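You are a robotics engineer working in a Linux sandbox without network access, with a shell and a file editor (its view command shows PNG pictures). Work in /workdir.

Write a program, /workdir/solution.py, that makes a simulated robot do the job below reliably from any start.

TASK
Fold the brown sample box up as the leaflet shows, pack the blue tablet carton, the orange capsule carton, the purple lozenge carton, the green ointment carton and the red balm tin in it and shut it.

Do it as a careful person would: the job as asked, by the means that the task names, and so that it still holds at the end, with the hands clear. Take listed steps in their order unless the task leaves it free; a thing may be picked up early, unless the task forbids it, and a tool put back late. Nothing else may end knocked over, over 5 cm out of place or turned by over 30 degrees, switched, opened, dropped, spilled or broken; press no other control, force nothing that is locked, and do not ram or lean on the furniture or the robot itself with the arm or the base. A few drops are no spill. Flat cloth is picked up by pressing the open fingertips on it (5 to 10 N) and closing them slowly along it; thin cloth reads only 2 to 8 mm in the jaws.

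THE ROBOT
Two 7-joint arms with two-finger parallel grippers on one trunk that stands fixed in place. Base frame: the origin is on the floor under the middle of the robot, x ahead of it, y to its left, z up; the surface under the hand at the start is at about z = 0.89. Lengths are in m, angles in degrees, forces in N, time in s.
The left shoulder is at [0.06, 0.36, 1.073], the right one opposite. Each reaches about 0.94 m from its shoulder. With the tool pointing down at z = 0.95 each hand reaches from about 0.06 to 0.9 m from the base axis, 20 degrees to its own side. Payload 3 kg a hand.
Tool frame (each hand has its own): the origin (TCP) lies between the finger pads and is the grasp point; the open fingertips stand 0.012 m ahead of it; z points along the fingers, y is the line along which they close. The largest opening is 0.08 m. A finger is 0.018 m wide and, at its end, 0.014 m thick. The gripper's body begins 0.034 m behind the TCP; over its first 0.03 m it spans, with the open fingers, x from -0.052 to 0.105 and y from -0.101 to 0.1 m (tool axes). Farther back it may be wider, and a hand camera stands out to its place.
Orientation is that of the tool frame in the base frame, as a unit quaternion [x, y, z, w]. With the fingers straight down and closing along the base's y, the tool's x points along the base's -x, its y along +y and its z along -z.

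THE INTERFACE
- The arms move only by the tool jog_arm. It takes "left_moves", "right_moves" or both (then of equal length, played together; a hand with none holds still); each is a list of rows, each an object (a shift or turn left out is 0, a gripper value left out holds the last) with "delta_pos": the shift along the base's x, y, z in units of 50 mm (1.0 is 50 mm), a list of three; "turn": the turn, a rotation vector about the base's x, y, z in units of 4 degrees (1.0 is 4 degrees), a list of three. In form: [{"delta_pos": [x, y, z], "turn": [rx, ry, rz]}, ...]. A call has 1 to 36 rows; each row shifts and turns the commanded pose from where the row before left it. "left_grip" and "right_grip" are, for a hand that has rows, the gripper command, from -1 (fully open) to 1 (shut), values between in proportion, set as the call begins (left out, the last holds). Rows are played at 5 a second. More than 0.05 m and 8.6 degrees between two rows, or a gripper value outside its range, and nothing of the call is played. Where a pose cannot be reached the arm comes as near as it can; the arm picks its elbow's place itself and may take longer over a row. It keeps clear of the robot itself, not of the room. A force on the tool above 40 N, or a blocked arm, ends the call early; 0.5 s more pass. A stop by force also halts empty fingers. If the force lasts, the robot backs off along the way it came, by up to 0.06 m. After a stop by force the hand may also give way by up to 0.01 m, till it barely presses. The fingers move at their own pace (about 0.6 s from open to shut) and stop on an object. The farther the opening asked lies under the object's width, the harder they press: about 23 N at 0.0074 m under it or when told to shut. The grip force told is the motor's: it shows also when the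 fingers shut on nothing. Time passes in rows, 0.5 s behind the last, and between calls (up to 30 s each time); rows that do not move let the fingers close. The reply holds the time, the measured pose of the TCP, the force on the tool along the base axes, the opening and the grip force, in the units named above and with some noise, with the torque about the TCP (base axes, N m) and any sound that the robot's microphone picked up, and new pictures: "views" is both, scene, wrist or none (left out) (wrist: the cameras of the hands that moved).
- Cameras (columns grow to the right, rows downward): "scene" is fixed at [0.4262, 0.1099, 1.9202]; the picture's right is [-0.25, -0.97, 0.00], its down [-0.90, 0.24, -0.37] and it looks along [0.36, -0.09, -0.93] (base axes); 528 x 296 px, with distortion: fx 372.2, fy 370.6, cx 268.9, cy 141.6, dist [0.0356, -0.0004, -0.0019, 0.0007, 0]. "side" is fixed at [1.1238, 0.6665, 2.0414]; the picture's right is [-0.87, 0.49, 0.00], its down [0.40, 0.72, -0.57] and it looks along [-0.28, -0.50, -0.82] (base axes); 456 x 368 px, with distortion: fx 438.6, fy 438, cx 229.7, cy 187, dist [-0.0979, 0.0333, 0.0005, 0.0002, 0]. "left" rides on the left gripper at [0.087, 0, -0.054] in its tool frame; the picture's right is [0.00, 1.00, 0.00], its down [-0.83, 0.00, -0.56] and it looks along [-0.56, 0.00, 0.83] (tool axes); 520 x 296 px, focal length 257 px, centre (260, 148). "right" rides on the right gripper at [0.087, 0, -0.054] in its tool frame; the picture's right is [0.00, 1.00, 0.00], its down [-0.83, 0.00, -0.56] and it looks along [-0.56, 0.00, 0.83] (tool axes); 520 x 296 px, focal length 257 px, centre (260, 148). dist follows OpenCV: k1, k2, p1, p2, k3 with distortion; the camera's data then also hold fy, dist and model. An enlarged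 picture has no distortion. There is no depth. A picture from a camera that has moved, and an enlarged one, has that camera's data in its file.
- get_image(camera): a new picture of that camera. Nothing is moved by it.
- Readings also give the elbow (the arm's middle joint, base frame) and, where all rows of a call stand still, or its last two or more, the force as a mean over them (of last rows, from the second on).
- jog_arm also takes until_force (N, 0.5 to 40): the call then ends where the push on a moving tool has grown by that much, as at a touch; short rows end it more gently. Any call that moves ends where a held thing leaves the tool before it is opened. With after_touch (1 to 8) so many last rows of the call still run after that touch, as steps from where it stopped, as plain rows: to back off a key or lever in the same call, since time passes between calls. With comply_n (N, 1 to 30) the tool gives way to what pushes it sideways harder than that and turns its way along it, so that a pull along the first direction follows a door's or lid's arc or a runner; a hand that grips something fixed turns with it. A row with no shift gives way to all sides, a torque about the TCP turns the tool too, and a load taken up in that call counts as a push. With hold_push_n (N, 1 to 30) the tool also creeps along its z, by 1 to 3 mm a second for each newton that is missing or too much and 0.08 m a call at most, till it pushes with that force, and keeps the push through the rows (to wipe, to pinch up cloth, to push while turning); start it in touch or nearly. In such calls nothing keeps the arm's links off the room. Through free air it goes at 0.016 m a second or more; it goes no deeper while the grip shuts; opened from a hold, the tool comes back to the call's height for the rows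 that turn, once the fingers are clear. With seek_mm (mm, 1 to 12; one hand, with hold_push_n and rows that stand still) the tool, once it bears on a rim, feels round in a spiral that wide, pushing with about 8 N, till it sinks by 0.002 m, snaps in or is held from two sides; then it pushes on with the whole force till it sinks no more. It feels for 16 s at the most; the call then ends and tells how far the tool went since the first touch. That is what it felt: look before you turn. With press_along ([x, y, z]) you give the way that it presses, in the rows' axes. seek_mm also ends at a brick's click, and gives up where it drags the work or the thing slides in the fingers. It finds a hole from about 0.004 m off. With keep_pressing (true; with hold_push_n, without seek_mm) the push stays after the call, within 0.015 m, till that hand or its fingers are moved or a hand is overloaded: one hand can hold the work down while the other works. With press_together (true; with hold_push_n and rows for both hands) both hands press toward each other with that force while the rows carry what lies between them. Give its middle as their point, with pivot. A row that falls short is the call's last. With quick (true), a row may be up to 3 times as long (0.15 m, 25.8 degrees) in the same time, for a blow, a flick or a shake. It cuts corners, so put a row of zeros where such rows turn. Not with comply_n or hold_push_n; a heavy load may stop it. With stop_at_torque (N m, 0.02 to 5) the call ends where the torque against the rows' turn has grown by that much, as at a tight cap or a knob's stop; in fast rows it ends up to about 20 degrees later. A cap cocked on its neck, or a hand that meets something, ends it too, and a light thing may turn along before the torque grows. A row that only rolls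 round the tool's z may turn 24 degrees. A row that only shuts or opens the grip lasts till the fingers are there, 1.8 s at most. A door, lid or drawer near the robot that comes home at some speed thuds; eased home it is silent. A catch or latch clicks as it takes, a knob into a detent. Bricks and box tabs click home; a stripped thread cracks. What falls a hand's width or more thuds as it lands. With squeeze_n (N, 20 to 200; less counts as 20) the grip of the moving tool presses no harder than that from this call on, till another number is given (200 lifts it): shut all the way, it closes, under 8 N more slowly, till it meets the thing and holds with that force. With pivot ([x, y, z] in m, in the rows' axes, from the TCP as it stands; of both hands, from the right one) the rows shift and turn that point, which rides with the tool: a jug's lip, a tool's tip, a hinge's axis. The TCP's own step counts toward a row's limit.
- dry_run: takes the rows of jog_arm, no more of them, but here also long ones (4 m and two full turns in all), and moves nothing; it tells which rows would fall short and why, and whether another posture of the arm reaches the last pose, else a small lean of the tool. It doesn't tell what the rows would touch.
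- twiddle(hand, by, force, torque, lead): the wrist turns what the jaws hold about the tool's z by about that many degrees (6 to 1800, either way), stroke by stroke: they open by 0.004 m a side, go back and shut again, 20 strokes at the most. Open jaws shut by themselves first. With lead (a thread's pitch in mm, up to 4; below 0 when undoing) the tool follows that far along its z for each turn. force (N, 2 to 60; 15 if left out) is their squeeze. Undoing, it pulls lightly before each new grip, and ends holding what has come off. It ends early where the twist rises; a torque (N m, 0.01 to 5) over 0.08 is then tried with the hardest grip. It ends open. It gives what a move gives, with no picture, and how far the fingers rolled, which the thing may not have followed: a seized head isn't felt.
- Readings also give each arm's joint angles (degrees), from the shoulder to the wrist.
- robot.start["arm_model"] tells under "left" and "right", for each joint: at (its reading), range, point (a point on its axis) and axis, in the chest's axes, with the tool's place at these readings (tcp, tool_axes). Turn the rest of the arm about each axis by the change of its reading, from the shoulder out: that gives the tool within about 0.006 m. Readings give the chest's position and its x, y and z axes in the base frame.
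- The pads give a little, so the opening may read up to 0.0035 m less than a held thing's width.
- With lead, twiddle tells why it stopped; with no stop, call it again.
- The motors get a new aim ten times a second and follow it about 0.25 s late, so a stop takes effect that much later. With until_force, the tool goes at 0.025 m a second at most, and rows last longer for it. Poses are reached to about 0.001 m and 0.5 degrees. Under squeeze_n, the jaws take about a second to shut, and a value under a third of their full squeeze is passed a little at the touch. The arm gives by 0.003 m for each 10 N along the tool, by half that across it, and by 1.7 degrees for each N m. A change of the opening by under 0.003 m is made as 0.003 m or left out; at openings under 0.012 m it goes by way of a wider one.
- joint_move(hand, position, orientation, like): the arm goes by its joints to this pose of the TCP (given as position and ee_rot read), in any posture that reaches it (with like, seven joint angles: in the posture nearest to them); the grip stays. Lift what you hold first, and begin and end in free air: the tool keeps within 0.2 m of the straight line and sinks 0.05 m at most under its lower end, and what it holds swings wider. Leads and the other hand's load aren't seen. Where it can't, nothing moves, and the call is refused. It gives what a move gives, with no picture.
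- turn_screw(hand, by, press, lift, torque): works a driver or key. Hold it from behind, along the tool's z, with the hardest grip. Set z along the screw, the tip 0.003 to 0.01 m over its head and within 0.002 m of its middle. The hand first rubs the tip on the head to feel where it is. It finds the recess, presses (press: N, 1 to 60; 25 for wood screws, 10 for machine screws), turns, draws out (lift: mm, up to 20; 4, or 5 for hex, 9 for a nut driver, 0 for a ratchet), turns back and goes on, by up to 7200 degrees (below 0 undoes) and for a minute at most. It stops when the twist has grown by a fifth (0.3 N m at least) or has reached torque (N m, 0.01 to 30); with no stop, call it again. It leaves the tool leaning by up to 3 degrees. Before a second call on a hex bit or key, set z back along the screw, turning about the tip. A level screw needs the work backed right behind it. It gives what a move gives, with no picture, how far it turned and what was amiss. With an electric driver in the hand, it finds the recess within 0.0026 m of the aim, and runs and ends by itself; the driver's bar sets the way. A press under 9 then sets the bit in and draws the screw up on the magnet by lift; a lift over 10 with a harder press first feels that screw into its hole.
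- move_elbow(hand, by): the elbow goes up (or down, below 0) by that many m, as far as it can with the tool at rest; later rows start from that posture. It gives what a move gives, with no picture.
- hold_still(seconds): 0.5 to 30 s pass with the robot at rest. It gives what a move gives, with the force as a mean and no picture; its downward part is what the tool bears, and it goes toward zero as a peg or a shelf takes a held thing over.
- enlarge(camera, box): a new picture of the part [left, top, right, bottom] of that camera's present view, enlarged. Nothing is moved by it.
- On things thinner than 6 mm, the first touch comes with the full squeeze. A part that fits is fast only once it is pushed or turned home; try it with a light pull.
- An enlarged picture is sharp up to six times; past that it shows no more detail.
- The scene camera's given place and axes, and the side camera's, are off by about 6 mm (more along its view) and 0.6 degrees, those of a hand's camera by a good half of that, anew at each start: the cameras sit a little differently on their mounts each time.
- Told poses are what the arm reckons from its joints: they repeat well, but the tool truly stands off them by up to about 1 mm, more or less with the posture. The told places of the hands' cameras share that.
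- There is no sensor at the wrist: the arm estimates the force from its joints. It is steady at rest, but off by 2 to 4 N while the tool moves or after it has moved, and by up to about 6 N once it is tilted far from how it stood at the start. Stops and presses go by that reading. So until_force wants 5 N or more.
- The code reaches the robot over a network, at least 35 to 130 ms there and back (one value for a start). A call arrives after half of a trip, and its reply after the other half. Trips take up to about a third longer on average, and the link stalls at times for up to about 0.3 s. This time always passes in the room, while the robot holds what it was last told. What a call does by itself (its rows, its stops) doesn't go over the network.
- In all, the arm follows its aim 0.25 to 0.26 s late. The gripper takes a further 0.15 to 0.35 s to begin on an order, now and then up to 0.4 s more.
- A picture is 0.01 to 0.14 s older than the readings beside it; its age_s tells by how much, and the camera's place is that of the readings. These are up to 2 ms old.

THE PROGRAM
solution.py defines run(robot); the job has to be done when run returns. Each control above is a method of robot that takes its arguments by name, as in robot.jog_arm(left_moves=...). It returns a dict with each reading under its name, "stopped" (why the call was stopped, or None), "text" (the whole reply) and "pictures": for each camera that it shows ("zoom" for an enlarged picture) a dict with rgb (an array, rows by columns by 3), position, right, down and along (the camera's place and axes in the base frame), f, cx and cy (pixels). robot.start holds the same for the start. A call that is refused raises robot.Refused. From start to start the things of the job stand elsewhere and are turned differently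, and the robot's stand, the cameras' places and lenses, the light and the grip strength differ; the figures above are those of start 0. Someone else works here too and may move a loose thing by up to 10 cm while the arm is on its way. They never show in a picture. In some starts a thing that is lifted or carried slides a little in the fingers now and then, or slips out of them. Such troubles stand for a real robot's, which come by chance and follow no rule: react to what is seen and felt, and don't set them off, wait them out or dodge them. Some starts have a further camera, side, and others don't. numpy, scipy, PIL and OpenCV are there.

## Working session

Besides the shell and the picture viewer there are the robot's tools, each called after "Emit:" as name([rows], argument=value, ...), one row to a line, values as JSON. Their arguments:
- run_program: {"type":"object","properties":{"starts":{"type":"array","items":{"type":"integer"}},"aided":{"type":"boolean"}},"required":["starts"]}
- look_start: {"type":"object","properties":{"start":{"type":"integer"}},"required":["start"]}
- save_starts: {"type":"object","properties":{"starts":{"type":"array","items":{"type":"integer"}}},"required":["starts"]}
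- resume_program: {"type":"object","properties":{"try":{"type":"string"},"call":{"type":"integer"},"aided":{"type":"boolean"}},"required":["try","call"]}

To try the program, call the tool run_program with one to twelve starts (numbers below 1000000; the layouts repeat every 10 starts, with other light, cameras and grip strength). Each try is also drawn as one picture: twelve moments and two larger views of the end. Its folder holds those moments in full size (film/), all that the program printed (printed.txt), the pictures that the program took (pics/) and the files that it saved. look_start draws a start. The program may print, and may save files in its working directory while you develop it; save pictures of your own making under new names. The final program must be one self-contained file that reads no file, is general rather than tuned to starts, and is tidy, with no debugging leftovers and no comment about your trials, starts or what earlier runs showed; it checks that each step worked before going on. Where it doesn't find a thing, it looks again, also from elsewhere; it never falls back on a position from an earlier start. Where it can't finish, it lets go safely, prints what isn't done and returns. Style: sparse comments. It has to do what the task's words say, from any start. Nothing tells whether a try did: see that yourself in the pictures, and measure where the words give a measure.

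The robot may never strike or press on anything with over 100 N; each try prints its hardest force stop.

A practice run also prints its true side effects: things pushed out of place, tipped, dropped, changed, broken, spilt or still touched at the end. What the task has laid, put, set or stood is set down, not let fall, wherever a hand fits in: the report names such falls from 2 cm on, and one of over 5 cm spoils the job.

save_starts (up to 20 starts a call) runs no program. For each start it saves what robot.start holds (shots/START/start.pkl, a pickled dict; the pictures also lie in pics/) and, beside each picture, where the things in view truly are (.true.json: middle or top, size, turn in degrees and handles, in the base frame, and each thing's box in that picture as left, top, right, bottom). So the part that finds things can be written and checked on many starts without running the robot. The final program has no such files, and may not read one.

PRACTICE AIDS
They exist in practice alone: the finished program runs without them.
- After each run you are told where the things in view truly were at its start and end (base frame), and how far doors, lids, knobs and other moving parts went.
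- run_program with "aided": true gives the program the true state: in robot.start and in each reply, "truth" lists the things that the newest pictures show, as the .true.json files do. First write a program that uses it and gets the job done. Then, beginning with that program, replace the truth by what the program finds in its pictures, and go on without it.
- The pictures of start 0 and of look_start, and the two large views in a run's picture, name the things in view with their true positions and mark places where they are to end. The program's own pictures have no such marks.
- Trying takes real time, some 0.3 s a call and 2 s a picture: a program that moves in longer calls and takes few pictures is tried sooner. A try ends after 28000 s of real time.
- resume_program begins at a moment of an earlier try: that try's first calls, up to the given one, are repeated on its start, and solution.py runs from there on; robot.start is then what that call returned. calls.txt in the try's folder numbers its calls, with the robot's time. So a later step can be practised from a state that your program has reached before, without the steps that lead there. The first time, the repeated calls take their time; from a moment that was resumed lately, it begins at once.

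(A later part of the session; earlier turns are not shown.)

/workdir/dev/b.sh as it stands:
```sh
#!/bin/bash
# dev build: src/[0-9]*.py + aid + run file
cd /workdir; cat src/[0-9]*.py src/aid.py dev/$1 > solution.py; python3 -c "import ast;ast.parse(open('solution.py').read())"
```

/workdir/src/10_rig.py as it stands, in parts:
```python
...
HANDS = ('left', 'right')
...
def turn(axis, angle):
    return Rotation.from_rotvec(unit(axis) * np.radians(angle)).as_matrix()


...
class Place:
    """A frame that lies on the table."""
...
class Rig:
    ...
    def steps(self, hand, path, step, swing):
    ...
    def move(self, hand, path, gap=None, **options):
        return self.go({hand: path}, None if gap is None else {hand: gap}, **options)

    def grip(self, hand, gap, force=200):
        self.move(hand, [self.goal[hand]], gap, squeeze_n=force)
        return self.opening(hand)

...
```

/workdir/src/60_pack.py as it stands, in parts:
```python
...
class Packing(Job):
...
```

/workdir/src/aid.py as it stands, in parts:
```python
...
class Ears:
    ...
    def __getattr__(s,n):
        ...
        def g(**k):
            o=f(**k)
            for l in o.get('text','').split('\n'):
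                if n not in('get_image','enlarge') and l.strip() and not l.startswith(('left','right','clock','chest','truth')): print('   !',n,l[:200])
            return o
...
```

```bash
cd /workdir; sed -i "s/not l.startswith(('left','right','clock','chest','truth'))/not l.startswith(('left','right','clock','chest','truth','stops so far'))/" src/aid.py; grep -v "stops so far" runs/045_start33/printed.txt | head -30 | cut -c1-200; grep "joint" runs/028_start4/printed.txt | head; sed -n 14,19p runs/028_start4/printed.txt | cut -c1-160; cat dev/kin.py | head -60
```

```text
  before t=434 | R [-60 225  10] e[0 0 0] F[-2 -4 22] o0.0 g24 | L [ 45 263   2] e[0 0 0] F[-3  9 21] o70.5 g17 | Ns=89.5 Fs=89.2 NBe=84.7 FBe=84.6 
clock: 434.3
left_position: [0.6715, 0.1838, 0.9039]
left_ee_rot: [1.0, -0.003, 0.001, 0.017]
left_contact_force: [-3.4, 8.6, 20.8]
left_ft_torque: [-0.37, 0.05, -0.11]
left_opening: 0.0705
left_grip_force: 16.7
left_joint angles: [-45.9, 71.7, 81.9, 102.5, -72.4, 76.9, -126.9]
left_elbow: [0.33, 0.521, 1.1609]
right_position: [0.5581, 0.1462, 0.9082]
right_ee_rot: [0.922, -0.006, 0.387, -0.001]
right_contact_force: [-2.3, -3.9, 22.2]
right_ft_torque: [0.03, -0.09, 0.12]
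right_opening: 0.0
right_grip_force: 24.1
right_joint angles: [64.1, 33.7, -18.1, 104.6, -64.6, 27.0, -72.4]
right_elbow: [0.1879, -0.1549, 1.292]
left joints allow a turn about the tool's z of: [80.0, -280.0]
chest position
   ! hold_still stopped (right hand): the force on the tool passed its limit at 40 N (the readings are from after the stop); the commanded pose is now the measured one
  wait t=436 | R [-60 226  10] e[0 0 0] F[-4  0  4] o10.0 g0 | L [ 46 264   2] e[1 1 0] F[0 0 1] o59.9 g0 |  
BOX [ 0.6198 -0.083 ] -1.7 tilt 0 Ns=89.5 Fs=89.2 FFe=89.6 front=89.4 top=89.2 inner=89.9
  sq t=469 | L [ 44 263   2] e[ 1  3 11] F[-3  8 22] o68.8 g16 | R [-61 225   9] e[ 0  1 11] F[-2 -2 25] o0.0 g25 |  
found [ 0.     -0.5736  0.    ]
  s1 t=471 | L [ 45 264   9] e[1 5 9] F[-4 12 19] o63.4 g9 | R [-60 225   9] e[ 1  1 11] F[-2 -3 25] o0.0 g25 | Ns=89.5 Fs=89.2 NBe=84.7 FBe=84.6 flap=20.2 
  open t=476 | L [ 45 265   3] e[0 0 0] F[-2  0  2] o79.8 g0 | R [-60 224   9] e[ 1  1 11] F[-3 -2 26] o0.0 g25 |  
  s2 t=478 | L [ 46 251  20] e[ 1  3 -3] F[-2  5 -2] o80.0 g1 | R [-60 224   9] e[ 1  1 11] F[-3 -2 26] o0.0 g26 | Ns=89.5 Fs=89.2 NBe=84.7 FBe=84.6 flap=30.3 
  open t=480 | L [ 46 265   3] e[1 1 0] F[0 1 2] o79.8 g0 | R [-60 224   9] e[ 1  1 11] F[-2 -2 26] o0.0 g25 |  
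  s2 t=484 | L [ 46 226  35] e[1 2 2] F[-2  5  5] o80.0 g1 | R [-60 224  10] e[ 1  0 11] F[-3 -3 26] o0.0 g25 | Ns=89.5 Fs=89.2 NBe=84.7 FBe=84.6 flap=76.9 
  sq t=402 | L [-97 216   1] e[1 0 9] F[-5  4 22] o67.8 g17 | R [ 24 141   7] e[ 1  1 15] F[-2 -3 25] o0.0 g34 | Ns=88.6 Fs=88.6 NBe=84.4 FBe=85.0 flap=53.4 Nw=
found [3.5003 0.     0.    ]
  s1 t=404 | L [-96 216  10] e[0 0 8] F[-7  4 19] o64.0 g15 | R [ 24 141   7] e[ 1  1 15] F[-3 -3 26] o0.0 g34 | Ns=88.6 Fs=88.6 NBe=84.4 FBe=85.0 flap=53.4 Nw=
  open t=409 | L [-97 215   3] e[1 0 0] F[-1 -1  2] o79.7 g0 | R [ 24 141   7] e[ 1  1 15] F[-2 -4 27] o0.0 g34 | Ns=88.6 Fs=88.6 NBe=84.4 FBe=85.0 flap=53.4 Nw
  s2 t=411 | L [-82 215  23] e[-1  0 -1] F[-5 -1 -2] o79.9 g2 | R [ 25 141   7] e[ 1  1 15] F[-1 -2 27] o0.0 g34 | Ns=88.6 Fs=88.6 NBe=84.4 FBe=85.0 flap=53.4 N
  open t=413 | L [-97 215   3] e[1 0 0] F[-1  1  1] o79.7 g0 | R [ 25 141   7] e[ 1  1 15] F[ 0 -2 27] o0.0 g34 | Ns=88.6 Fs=88.6 NBe=84.4 FBe=85.0 flap=53.4 Nw
import numpy as np,pickle
from scipy.spatial.transform import Rotation as Rot
M=pickle.load(open('/workdir/shots/0/start.pkl','rb'))['arm_model']; CH=np.array([0,0,1.073])
def fk(h,q):
    m=M[h];R=np.eye(3);t=np.zeros(3);P=[];A=[]
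    for i in range(7):
        p=R@m['point'][i]+t;a=R@m['axis'][i];a/=np.linalg.norm(a);P.append(p+CH);A.append(a)
        Q=Rot.from_rotvec(a*np.radians(q[i]-m['at'][i])).as_matrix();R=Q@R;t=Q@(t-p)+p
    return R@m['tcp']+t+CH,R@np.array(m['tool_axes']).T,np.array(P),np.array(A)
def ik(h,p,R,q=None,it=80):
    q=np.array(M[h]['at'] if q is None else q,float);rg=np.array(M[h]['range'])
    for _ in range(it):
        x,X,P,A=fk(h,q);e=np.r_[p-x,0.2*Rot.from_matrix(R@X.T).as_rotvec()]
        if np.linalg.norm(e)<2e-4:break
        J=np.vstack([np.cross(A,x-P).T,0.2*A.T]);dq=J.T@np.linalg.solve(J@J.T+1e-4*np.eye(6),e)
        dq*=min(1,0.2/np.abs(dq).max());q=np.clip(q+np.degrees(dq),rg[:,0],rg[:,1])
    return q,np.linalg.norm(e)
def frame(z,x):
    z=np.array(z,float);z/=np.linalg.norm(z);x=np.array(x,float);x-=z*(x@z);x/=np.linalg.norm(x);return np.column_stack([x,np.cross(z,x),z])
def chk(h,p,R,q0=None):
    q=np.array(M[h]['at'] if q0 is None else q0,float);x,X,_,_=fk(h,q);w=Rot.from_matrix(R@X.T).as_rotvec()
    for f in np.linspace(0,1,9)[1:]: q,e=ik(h,x+(np.array(p)-x)*f,Rot.from_rotvec(w*f).as_matrix()@X,q)
    P=fk(h,q)[2];return q.round(0),round(e*1000,1),round(np.linalg.norm(P[4]-P[0]),3)
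if __name__=='__main__':
    for h,p,x in (('right',[0.745,0.01,0.904],[0,-1,0]),('right',[0.745,-0.02,0.904],[0,-1,0]),('left',[0.745,0.05,0.904],[0,1,0]),('left',[0.745,0.22,0.904],[0,1,0])):
        print(h,p,chk(h,p,frame([0,0,-1],x)))
```

View /workdir/runs/045_start33/film/11_539s.png

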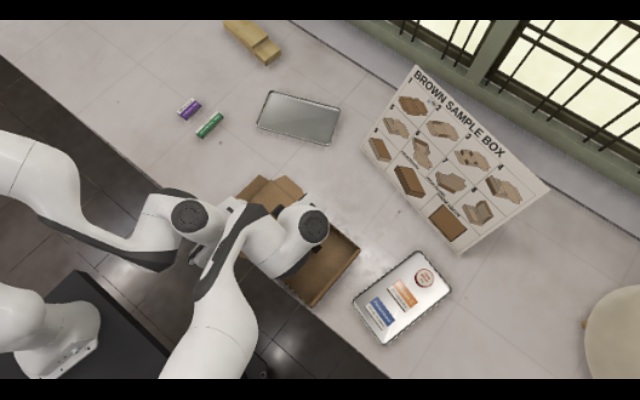

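```bash
cd /workdir; awk '$2>518' runs/045_start33/calls.txt | tr '\n' ';'; python3 - <<'E'
s=open('/workdir/src/aid.py').read()
s=s.replace("not l.startswith(('left','right','clock','chest','truth','stops so far'))","not l.startswith(('left_','right_','clock','chest','truth','stops so far')) and 'joints allow' not in l and 'as was asked' not in l")
open('/workdir/src/aid.py','w').write(s)
E
cat > dev/r2.py <<'E'
def run(robot):
    j=Packing(robot); rig=j.rig; j.box=Place(0.6144,-0.085,-2.9)
    print(robot.start['text'][:1200])
    p,R=rig.goal['left']; rig.grip('left',80)
    rows=rig.rows('left',rig.steps('left',[(p+[0.015,0,0.025],turn(V,20)@R)],5,4))
    print(robot.dry_run(left_moves=rows)['text'][:900])
    rig.move('left',[(p+[0.015,0,0.025],turn(V,20)@R)],step=5,swing=4); print(rig.state['text'][:1200])
    for h in HANDS: print(h,robot.start.get('arm_model',{}).get(h,{}).get('range'))
E
dev/b.sh r2.py; python3 -c "
import sys; sys.path.insert(0,'dev'); from kin import *
print(M['left']['range'],M['right']['range'])"
```

```text
258 521.4 s jog_arm;259 522.4 s jog_arm;260 524.3 s jog_arm;261 525.0 s jog_arm;262 526.2 s jog_arm;263 527.5 s jog_arm;264 528.3 s jog_arm;265 529.6 s jog_arm;266 530.4 s jog_arm;267 532.0 s jog_arm;268 532.1 s get_image;269 533.8 s jog_arm;270 534.7 s jog_arm;271 536.1 s jog_arm;272 537.5 s jog_arm;273 537.6 s get_image;274 539.1 s jog_arm;[[-164.0, 164.0], [-99.0, 99.0], [-164.0, 164.0], [6.0, 174.0], [-164.0, 164.0], [-33.0, 179.0], [-209.0, 119.0]] [[-164.0, 164.0], [-99.0, 99.0], [-164.0, 164.0], [6.0, 174.0], [-164.0, 164.0], [-33.0, 179.0], [-209.0, 119.0]]
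```

Emit:
resume_program(try="045_start33", call=267, aided=true)

```text
start 33: the program ran to its end; ended at 535 s after 3 calls; force stops 1, the hardest at 40 N; side effects: sb box lid is still touched; picture: runs/046_start33/film.png
truly, at the start (base frame, m): brown sample box middle [0.645, -0.008, 0.891], turned -19.0 degrees; blue tablet carton middle [0.614, -0.298, 0.903], turned -106.0 degrees; brown sample box inside top [0.646, -0.006, 0.893], turned -19.0 degrees; orange capsule carton middle [0.686, -0.318, 0.903], turned -106.0 degrees; purple lozenge carton middle [0.925, 0.254, 0.903], turned -158.0 degrees; green ointment carton middle [0.957, 0.175, 0.904], turned -158.0 degrees; red balm tin middle [0.758, -0.338, 0.903], turned -106.0 degrees; brown sample box left back ear middle [0.563, 0.123, 0.891], turned to 0.0 degrees (shut 90.0, open 0.0); brown sample box left side middle [0.531, 0.031, 0.891], turned to 0.0 degrees (shut 90.0, open 0.0); brown sample box left lid wing middle [0.603, 0.211, 0.891], turned to 0.0 degrees (shut 90.0, open 0.0); brown sample box back wall middle [0.677, 0.085, 0.891], turned to -0.0 degrees (shut 90.0, open 0.0); steel sample tray middle [0.686, -0.318, 0.896], turned -106.0 degrees; brown sample box left front ear middle [0.499, -0.064, 0.891], turned to -0.0 degrees (shut 90.0, open 0.0); brown sample box lid middle [0.706, 0.172, 0.891], turned to -0.0 degrees (shut 90.0, open 0.0); brown sample box inner wall middle [0.597, -0.151, 0.891], turned to -0.0 degrees (shut 90.0, open 0.0); brown sample box wall top middle [0.605, -0.126, 0.891], turned to -0.0 degrees (shut 90.0, open 0.0)
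truly, at the end (base frame, m): brown sample box middle [0.615, -0.086, 0.892], turned -3.0 degrees; blue tablet carton middle [0.614, -0.298, 0.903], turned -106.0 degrees; brown sample box inside top [0.615, -0.084, 0.893], turned -3.0 degrees; orange capsule carton middle [0.686, -0.318, 0.903], turned -106.0 degrees; purple lozenge carton middle [0.741, 0.519, 0.899], turned -180.0 degrees; green ointment carton middle [0.74, 0.43, 0.9], turned -179.0 degrees; red balm tin middle [0.758, -0.338, 0.903], turned -106.0 degrees; brown sample box left lid wing middle [0.516, 0.113, 0.892], turned to 1.0 degrees (shut 90.0, open 0.0); brown sample box back wall middle [0.621, 0.012, 0.891], turned to -0.1 degrees (shut 90.0, open 0.0); brown sample box lid middle [0.626, 0.104, 0.891], turned to 0.1 degrees (shut 90.0, open 0.0); brown sample box right back ear middle [0.69, -0.017, 0.915], turned to 84.5 degrees (shut 90.0, open 0.0); brown sample box right lid wing middle [0.736, 0.101, 0.892], turned to 0.3 degrees (shut 90.0, open 0.0); brown sample box lid flap middle [0.63, 0.185, 0.907], turned to 52.1 degrees (shut 90.0, open 0.0); brown sample box left back ear middle [0.549, -0.009, 0.915], turned to 84.6 degrees (shut 90.0, open 0.0); brown sample box right side middle [0.712, -0.091, 0.915], turned to 89.2 degrees (shut 90.0, open 0.0); brown sample box left side middle [0.519, -0.081, 0.915], turned to 89.5 degrees (shut 90.0, open 0.0)
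truly, parts that move: brown sample box left back ear turns from 90 (shut) to 0 (open) degrees: 0 at the start, 0 to 84.7 on the way, 84.6 at the end; brown sample box left side turns from 90 (shut) to 0 (open) degrees: 0 at the start, 0 to 89.5 on the way, 89.5 at the end; brown sample box left lid wing turns from 90 (shut) to 0 (open) degrees: 0 at the start, 0 to 1 on the way, 1 at the end; brown sample box back wall turns from 90 (shut) to 0 (open) degrees: -0 at the start, -0.2 to -0 on the way, -0.1 at the end; brown sample box left front ear turns from 90 (shut) to 0 (open) degrees: -0 at the start, -0 to -0 on the way, -0 at the end; brown sample box lid turns from 90 (shut) to 0 (open) degrees: -0 at the start, -0 to 0.2 on the way, 0.1 at the end; brown sample box inner wall turns from 90 (shut) to 0 (open) degrees: -0 at the start, -0 to 89.9 on the way, 89.9 at the end; brown sample box wall top turns from 90 (shut) to 0 (open) degrees: -0 at the start, -0 to 89.2 on the way, 89.2 at the end
clock: 532.0
left_position: [0.5313, 0.134, 0.9034]
left_ee_rot: [0.724, 0.689, 0.013, 0.013]
left_contact_force: [-4.9, 4.7, 22.0]
left_ft_torque: [-0.17, -0.96, -0.03]
left_opening: 0.0712
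left_grip_force: 17.5
left_joint angles: [-49.6, 41.3, 76.6, 129.7, -55.4, 52.2, -30.0]
left_elbow: [0.266, 0.477, 1.2979]
right_position: [0.6455, 0.0496, 0.9081]
right_ee_rot: [-0.673, 0.706, 0.148, 0.164]
right_contact_force: [-4.5, 0.0, 25.0]
right_ft_torque: [-0.25, -0.01, 0.01]
right_opening: 0.0
right_grip_force: 16.0
right_joint angles: [56.4, 38.4, -29.0, 96.5, 56.4, 46.1, -91.6]
right_elbow: [0.2329, -0.1719, 1.276]
left joints allow a turn about the tool's z of: [110.0, -50.0]
chest position: [-0.001, -0.0001, 1.073]
chest axes: [[1.0, 0.0, 0.0011], [0.0, 1.0, 0.0], [-0.0011, 0.0, 1.0]]
stops so far: 1, the hardest at 40 N
left hand would fall short: row 1, 2, 3, 4, 5, 6 (row 1: the arm would meet the other arm; short by 0.006 m and 5.0 degrees; another posture of the arm reaches the last pose)
   ! jog_arm left hand out of reach, approached as far as the arm can: row 1 (row 1: the arm would meet the other arm; short by 0.006 m and 5.0 degrees)
clock: 534.9
left_position: [0.53, 0.1343, 0.9037]
left_ee_rot: [0.726, 0.688, 0.014, 0.015]
left_contact_force: [0.2, 0.0, -1.0]
left_ft_torque: [-0.1, -0.16, -0.1]
left_opening: 0.08
left_grip_force: 0.1
left_joint angles: [-50.0, 40.8, 76.9, 130.3, -55.5, 51.8, -30.0]
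left_elbow: [0.2629, 0.4771, 1.3002]
left hand out of reach, approached as far as the arm can: row 1 (row 1: the arm would meet the other arm; short by 0.006 m and 5.0 degrees)
right_position: [0.6463, 0.0492, 0.9081]
right_ee_rot: [-0.672, 0.707, 0.148, 0.164]
right_contact_force: [-4.1, 0.1, 25.7]
right_ft_torque: [-0.34, 0.02, 0.0]
right_opening: 0.0
right_grip_force: 15.8
right_joint angles: [56.4, 38.3, -29.0, 96.5, 56.3, 46.1, -91.6]
right_elbow: [0.2329, -0.1719, 1.276]
left joints allow a turn about the tool's z of: [180.0, -170.0]
chest position: [-0.0005, -0.0, 1.0731]
chest axes: [[1.0, 0.0, 0.0006], [0.0, 1.0, 0.0001], [-0.0006, -0.0001, 1.0]]
stops so far: 1, the hardest at 40 N
left [[-164.0, 164.0], [-99.0, 99.0], [-164.0, 164.0], [6.0, 174.0], [-164.0, 164.0], [-33.0, 179.0], [-209.0, 119.0]]
right [[-164.0, 164.0], [-99.0, 99.0], [-164.0, 164.0], [6.0, 174.0], [-164.0, 164.0], [-33.0, 179.0], [-209.0, 119.0]]
```

```bash
cd /workdir; cut -c1-260 runs/046_start33/printed.txt | grep -v "contact_force\|ft_torque\|grip_force\|ee_rot\|chest" | head -40
```

```text
clock: 532.0
left_position: [0.5313, 0.134, 0.9034]
left_opening: 0.0712
left_joint angles: [-49.6, 41.3, 76.6, 129.7, -55.4, 52.2, -30.0]
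left_elbow: [0.266, 0.477, 1.2979]
right_position: [0.6455, 0.0496, 0.9081]
right_opening: 0.0
right_joint angles: [56.4, 38.4, -29.0, 96.5, 56.4, 46.1, -91.6]
right_elbow: [0.2329, -0.1719, 1.276]
left joints allow a turn about the tool's z of: [110.0, -50.0]
stops so far: 1, the hardest at 40 N
left hand would fall short: row 1, 2, 3, 4, 5, 6 (row 1: the arm would meet the other arm; short by 0.006 m and 5.0 degrees; another posture of the arm reaches the last pose)
   ! jog_arm left hand out of reach, approached as far as the arm can: row 1 (row 1: the arm would meet the other arm; short by 0.006 m and 5.0 degrees)
clock: 534.9
left_position: [0.53, 0.1343, 0.9037]
left_opening: 0.08
left_joint angles: [-50.0, 40.8, 76.9, 130.3, -55.5, 51.8, -30.0]
left_elbow: [0.2629, 0.4771, 1.3002]
left hand out of reach, approached as far as the arm can: row 1 (row 1: the arm would meet the other arm; short by 0.006 m and 5.0 degrees)
right_position: [0.6463, 0.0492, 0.9081]
right_opening: 0.0
right_joint angles: [56.4, 38.3, -29.0, 96.5, 56.3, 46.1, -91.6]
right_elbow: [0.2329, -0.1719, 1.276]
left joints allow a turn about the tool's z of: [180.0, -170.0]
stops so far: 1, the hardest at 40 N
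left [[-164.0, 164.0], [-99.0, 99.0], [-164.0, 164.0], [6.0, 174.0], [-164.0, 164.0], [-33.0, 179.0], [-209.0, 119.0]]
right [[-164.0, 164.0], [-99.0, 99.0], [-164.0, 164.0], [6.0, 174.0], [-164.0, 164.0], [-33.0, 179.0], [-209.0, 119.0]]
```

```bash
cd /workdir; ls; ls src dev runs | head -120; wc -l src/*
```

```text
dev
pics
runs
shots
solution.py
src
start0
view
dev:
50_fold_035.py
b.sh
e1.py
e2.py
e3.py
e4.py
e5.py
e6.py
e7.py
e8.py
kin.py
lib.py
mk.sh
mont.py
ortho.py
pr.sh
r1.py
r2.py
r3.py
reach.py
sheet.py

runs:
002_start9
003_start9
004_start8
005_start9
006_start9
007_start9
008_start8
009_start9
010_start4
011_start4
012_start4
013_start9
014_start4
015_start4
016_start4
017_start4
018_start4
019_start4
020_start4
021_start4
022_start4
023_start4
024_start4
025_start4
026_start4
027_start4
028_start4
029_start4
030_start4
031_start4
032_start4
033_start4
034_start4
035_start4
036_start4
037_start4
038_start10
038_start11
038_start12
038_start13
038_start14
038_start15
038_start16
038_start17
038_start18
038_start19
039_start23
039_start26
040_start26
041_start31
041_start33
041_start36
041_start37
041_start38
042_start33
043_start33
044_start33
045_start33
046_start33

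src:
10_rig.py
50_fold.py
60_pack.py
aid.py
  184 src/10_rig.py
  359 src/50_fold.py
   89 src/60_pack.py
   69 src/aid.py
  701 total
```

```bash
cd /workdir; cat src/10_rig.py; cat src/aid.py; cat dev/r3.py
```

```text
"""Fold the sample box, pack the five samples and shut it.

Box frame (mm): origin on the table under the middle of the base, v toward the
lid, u along the lid's hinge (away from the robot), w up.
"""
import re

import cv2
import numpy as np
from scipy import ndimage, optimize
from scipy.spatial.transform import Rotation

TABLE = 0.89
HANDS = ('left', 'right')
SIDE = {'left': 1, 'right': -1}
U, V, W = np.eye(3)


class Trouble(Exception):
    pass


class Slipped(Trouble):
    pass


def sin(a):
    return np.sin(np.radians(a))


def cos(a):
    return np.cos(np.radians(a))


def unit(v):
    v = np.asarray(v, float)
    return v / np.linalg.norm(v)


def turn(axis, angle):
    return Rotation.from_rotvec(unit(axis) * np.radians(angle)).as_matrix()


def aim(z, x):
    """Tool axes with the fingers along z and the camera toward x."""
    z = unit(z)
    x = unit(x - z * (z @ x))
    return np.column_stack([x, np.cross(z, x), z])


def other(hand):
    return 'left' if hand == 'right' else 'right'


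class Place:
    """A frame that lies on the table."""

    def __init__(self, x, y, yaw):
        self.origin = np.array([x, y, TABLE])
        self.yaw = yaw
        self.axes = turn(W, yaw)

    def point(self, p):
        return self.origin + np.asarray(p, float) @ self.axes.T / 1000

    def local(self, p):
        return (np.asarray(p) - self.origin) @ self.axes * 1000

    def tip(self, p, R):
        """The tool pose that puts the middle of the fingertips at p."""
        return self.point(p - 12 * R[:, 2]), self.axes @ R


class Rig:
    """The two arms, moved along lists of poses."""

    def __init__(self, robot):
        self.robot = robot
        self.state = robot.start
        self.clicks = 0
        self.goal = {h: self.pose(h) for h in HANDS}

    def pose(self, hand):
        return (np.array(self.state[hand + '_position']),
                Rotation.from_quat(self.state[hand + '_ee_rot']).as_matrix())

    def force(self, hand):
        return np.array(self.state[hand + '_contact_force'])

    def opening(self, hand):
        return self.state[hand + '_opening'] * 1000

    def stretch(self, hand, pose):
        """How far the wrist is from the shoulder at that pose; 0.719 is the most."""
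        p, R = pose
        start = self.robot.start
        arm = (p - 0.207 * R[:, 2] - start['chest position'] - start['arm_model'][hand]['point'][0]) @ R
        return np.hypot(np.hypot(*arm[:2]) - 0.088, arm[2])

    def steps(self, hand, path, step, swing):
        p, R = self.goal[hand]
        poses = []
        for q, Q in path:
            spin = Rotation.from_matrix(Q @ R.T).as_rotvec()
            n = int(np.ceil(max(np.linalg.norm(q - p) * 1000 / step, np.degrees(np.linalg.norm(spin)) / swing, 1e-6)))
            poses += [(p + (q - p) * f, Rotation.from_rotvec(spin * f).as_matrix() @ R)
                      for f in np.arange(1, n + 1) / n]
            p, R = q, Q
        return poses

    def rows(self, hand, poses):
        return [{'delta_pos': ((q - p) / 0.05).tolist(),
                 'turn': (Rotation.from_matrix(Q @ R.T).as_rotvec(degrees=True) / 4).tolist()}
                for (p, R), (q, Q) in zip([self.goal[hand]] + poses, poses)]

    def go(self, paths, grips=None, step=40, swing=8, holding=False, **options):
        """Play the paths together. Openings and steps are in mm. Tells whether a touch ended it."""
        for h, gap in (grips or {}).items():
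            options[h + '_grip'] = float(np.clip(1 - gap / 40, -1, 1))
        todo = {h: self.steps(h, path, step, swing) for h, path in paths.items()}
        while any(todo.values()):
            count = min(36, max(map(len, todo.values())))
            part = {h: (poses + paths[h][-1:] * count)[:count] for h, poses in todo.items()}
            self.state = self.robot.jog_arm(**{h + '_moves': self.rows(h, p) for h, p in part.items()}, **options)
            self.clicks += ' '.join(re.findall(r'heard:.*', self.state['text'])).count('click')
            stopped = self.state['stopped']
            if not stopped:
                self.goal.update({h: p[-1] for h, p in part.items()})
                todo = {h: poses[count:] for h, poses in todo.items()}
                continue
            self.goal = {h: self.pose(h) for h in HANDS}
            if 'as was asked' in stopped:
                return True
            if 'left the tool' not in stopped:
                raise Trouble(stopped)
            if holding:
                raise Slipped(stopped)
            row = re.search(r'row (\d+)', stopped)
            done = int(row.group(1)) - 1 if row else count - 1
            todo = {h: self.steps(h, poses[done:] or paths[h][-1:], step, swing) for h, poses in todo.items()}
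        return False

    def move(self, hand, path, gap=None, **options):
        return self.go({hand: path}, None if gap is None else {hand: gap}, **options)

    def grip(self, hand, gap, force=200):
        self.move(hand, [self.goal[hand]], gap, squeeze_n=force)
        return self.opening(hand)

    def wait(self, seconds):
        self.state = self.robot.hold_still(seconds=seconds)

    def sync(self, hand):
        self.goal[hand] = self.pose(hand)

    def shifted(self, hand, by):
        p, R = self.goal[hand]
        return p + np.asarray(by) / 1000, R

    def route(self, hand, pose, clear):
        """Up to the height `clear`, across, and down; the wrist turns the way that its joint allows."""
        def split(R):
            axis = np.cross(-W, R[:, 2])
            lean = axis / max(np.linalg.norm(axis), 1e-9) * np.arccos(np.clip(-R[2, 2], -1, 1))
            x = Rotation.from_rotvec(-lean).apply(R[:, 0])
            return lean, (np.degrees(np.arctan2(-SIDE[hand] * x[1], x[0])) - 65) % 360 + 65

        (p, R), (q, Q) = self.goal[hand], pose
        (lean0, twist0), (lean1, twist1) = split(R), split(Q)
        a = np.array([*p[:2], max(p[2], TABLE + clear / 1000)])
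        b = np.array([*q[:2], max(q[2], TABLE + clear / 1000)])
        n = int(max(np.linalg.norm(b - a) / 0.038,
                    (abs(twist1 - twist0) + np.degrees(np.linalg.norm(lean1 - lean0))) / 7.8)) + 1
        path = [(a, R)]
        for f in np.linspace(0, 1, n + 1)[1:]:
            twist = twist0 + (twist1 - twist0) * f
            upright = aim(-W, np.array([cos(twist), -SIDE[hand] * sin(twist), 0]))
            path.append((a + (b - a) * f, Rotation.from_rotvec(lean0 + (lean1 - lean0) * f).as_matrix() @ upright))
        return path + [pose]

    def travel(self, poses, grips=None, clear=100):
        self.go({h: self.route(h, pose, clear) for h, pose in poses.items()}, grips)
        for hand in poses:
            self.sync(hand)


# ---------------------------------------------------------------- dev only
from PIL import Image
np.set_printoptions(suppress=True, precision=4, linewidth=200)
SHORT={'left side':'Ns','right side':'Fs','left front ear':'NFe','right front ear':'FFe','left back ear':'NBe','right back ear':'FBe','front wall':'front','wall top':'top','inner wall':'inner','back wall':'back','lid':'lid','lid flap':'flap','left lid wing':'Nw','right lid wing':'Fw'}
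def things(r): return {t['name'].replace('brown sample box ',''):t for t in r.get('truth') or []}
def angles(T): return ' '.join('%s=%.1f'%(SHORT[k],T[k]['now']) for k in SHORT if k in T and abs(T[k]['now'])>1.0)
VERBOSE=[1]
def LOG(job,tag,hand=None,cams=None):
    rig=job.rig; T={}
    if VERBOSE[0] or cams:
        for c in (cams or [hand])[:1+2*VERBOSE[0]]: T.update(things(rig.robot.get_image(camera=c)))
    s='  %s t=%.0f'%(tag,rig.state['clock'])
    for h in ([hand,other(hand)] if hand else HANDS):
        p,R=rig.pose(h); q=job.box.local(p+0.012*R[:,2]); g=job.box.local(rig.goal[h][0]+0.012*rig.goal[h][1][:,2])
        s+=' | %s %s e%s F%s o%.1f g%.0f'%(h[0].upper(),q.round().astype(int),(q-g).round().astype(int),(rig.force(h)@job.box.axes).round().astype(int),rig.opening(h),rig.state[h+'_grip_force'])
    print(s,'|',angles(T),' '.join(l for l in rig.state.get('text','').split('\n') if 'sound' in l.lower() or 'click' in l.lower())[:100])
PIV={'front wall':(0,-74),'back wall':(0,74),'left side':(-96.5,0),'right side':(96.5,0),'lid':(0,121),'wall top':(0,-121),'lid flap':(0,259),'left lid wing':(-92,190),'right lid wing':(92,190)}
def true_locate(job,cams=('scene','side','left','right')):
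    T={}
    for c in cams:
        if c=='side' and 'side' not in job.rig.robot.start['pictures'] and not HAS_SIDE[0]: continue
        try: T.update(things(job.rig.robot.get_image(camera=c)))
        except job.rig.robot.Refused: HAS_SIDE[0]=0
    b=T['brown sample box']; A=[(0,0)];Q=[b['centre'][:2]]
    flat=lambda *ks: all(k in T and abs(T[k]['now'])<4 for k in ks)
    for k,ok in (('front wall',1),('back wall',1),('left side',1),('right side',1),('lid',flat('back wall')),('wall top',flat('front wall')),('lid flap',flat('back wall','lid')),('left lid wing',flat('back wall','lid')),('right lid wing',flat('back wall','lid'))):
        if k in T and ok: A.append(PIV[k]);Q.append(T[k]['pivot'][:2])
    A=np.array(A)/1000;Q=np.array(Q);a=A-A.mean(0);q=Q-Q.mean(0)
    yaw=np.degrees(np.arctan2((a[:,0]*q[:,1]-a[:,1]*q[:,0]).sum(),(a*q).sum())) if len(A)>2 else b['yaw']
    yaw=np.clip(yaw,b['yaw']-.5,b['yaw']+.5)
    job.box=Place(*(Q.mean(0)-turn(W,yaw)[:2,:2]@A.mean(0)),yaw); job.T=T
    print('BOX',job.box.origin[:2],'%.1f'%yaw,'tilt',b['tilt'],angles(T))
HAS_SIDE=[1]
Job.locate=true_locate
CAM={}
def SHOT(job,name,cam='scene',P=(0,30,20),half=0.2):
    robot=job.rig.robot
    c=robot.get_image(camera=cam)['pictures'][cam]
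    if cam in HANDS: Image.fromarray(c['rgb']).save(name+'.png'); return
    d=job.box.point(P)-c['position']; z=d@c['along']; x=c['cx']+c['f']*(d@c['right'])/z; y=c['cy']+c['f']*(d@c['down'])/z
    H,Wd=c['rgb'].shape[:2]; hw=min(c['f']*half/z,Wd/2); hh=hw*H/Wd
    x=np.clip(x,hw,Wd-hw); y=np.clip(y,hh,H-hh)
    Image.fromarray(robot.enlarge(camera=cam,box=[int(x-hw),int(y-hh),int(x+hw),int(y+hh)])['pictures']['zoom']['rgb']).save(name+'.png')

class Ears:
    def __init__(s,r):
        s._r=r; s.start=dict(r.start); s.Refused=r.Refused; s.start.setdefault('arm_model',{h:{'point':[[0.06,0.36*SIDE[h],0]]} for h in HANDS})
    def __getattr__(s,n):
        f=getattr(s._r,n)
        def g(**k):
            o=f(**k)
            for l in o.get('text','').split('\n'):
                if n not in('get_image','enlarge') and l.strip() and not l.startswith(('left_','right_','clock','chest','truth','stops so far')) and 'joints allow' not in l and 'as was asked' not in l: print('   !',n,l[:200])
            return o
        return g
_init=Job.__init__
Job.__init__=lambda s,r:_init(s,Ears(r))

def true_find(job,item):
    T={}
    for c in (item.hand,'scene','side',other(item.hand)):
        if item.name not in T and (c!='side' or HAS_SIDE[0]): T.update(things(job.rig.robot.get_image(camera=c)))
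    t=T[item.name]; want=0 if item.hand=='left' else -90
    yaw=want if 'tin' in item.name else (t['yaw']-want+90)%180-90+want
    item.place=Place(*t['centre'][:2],yaw); item.level=(t['foot_top_z'][0]-TABLE)*1000
    print('ITEM',item.name,t['centre'],t['yaw'],t['tilt'],job.box.local(t['centre']).round(1))
Job.find=true_find
def run(robot):
    VERBOSE[0]=0
    j=Packing(robot); rig=j.rig; j.locate()
    S=samples()
    def look(**want):
        rig.travel({h:(j.box.point(np.array([0,62+SIDE[h]*260,230])),leaning(h,58)) for h in HANDS},{h:80 for h in HANDS},clear=200)
        j.locate()
        import pickle; pickle.dump(j.T,open('truth_%04d.pkl'%rig.state['clock'],'wb'))
        A={SHORT[k]:t['now'] for k,t in j.T.items() if k in SHORT}
        for k,lo in want.items():
            if A.get(k,lo)<lo: raise Trouble('%s %.0f'%(k,A[k]))
    try:
        for it,st in zip(S[2:4],STAGES): j.bring_near(it,st)
        look()
        j.fold_sides(); j.let_go('right'); look(Ns=70,Fs=70)
        j.fold_ears('left',144); look(NBe=70,FBe=70)
        j.fold_ears('right',144); look(NFe=70,FFe=70)
        j.roll_front_wall(); look(front=80,top=70,inner=70)
        j.seat_tabs(); look(top=85)
        j.carry_by_front_wall(PACKING); look()
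        j.crease_flap(); look(flap=35)
        j.crease_wing(-1); look(Nw=80)
        j.crease_wing(1); look(Fw=80)
        j.raise_lid(); j.park('right'); j.locate()
        for it in S:
            j.park(other(it.hand),clear=230); j.pack(it); j.locate()
        j.park(*HANDS,clear=230); j.locate()
        j.shut_lid(); j.park(*HANDS); j.locate()
    except Trouble as e: print('TROUBLE',e)
    print('\n'.join(['.'*100]*1))
```

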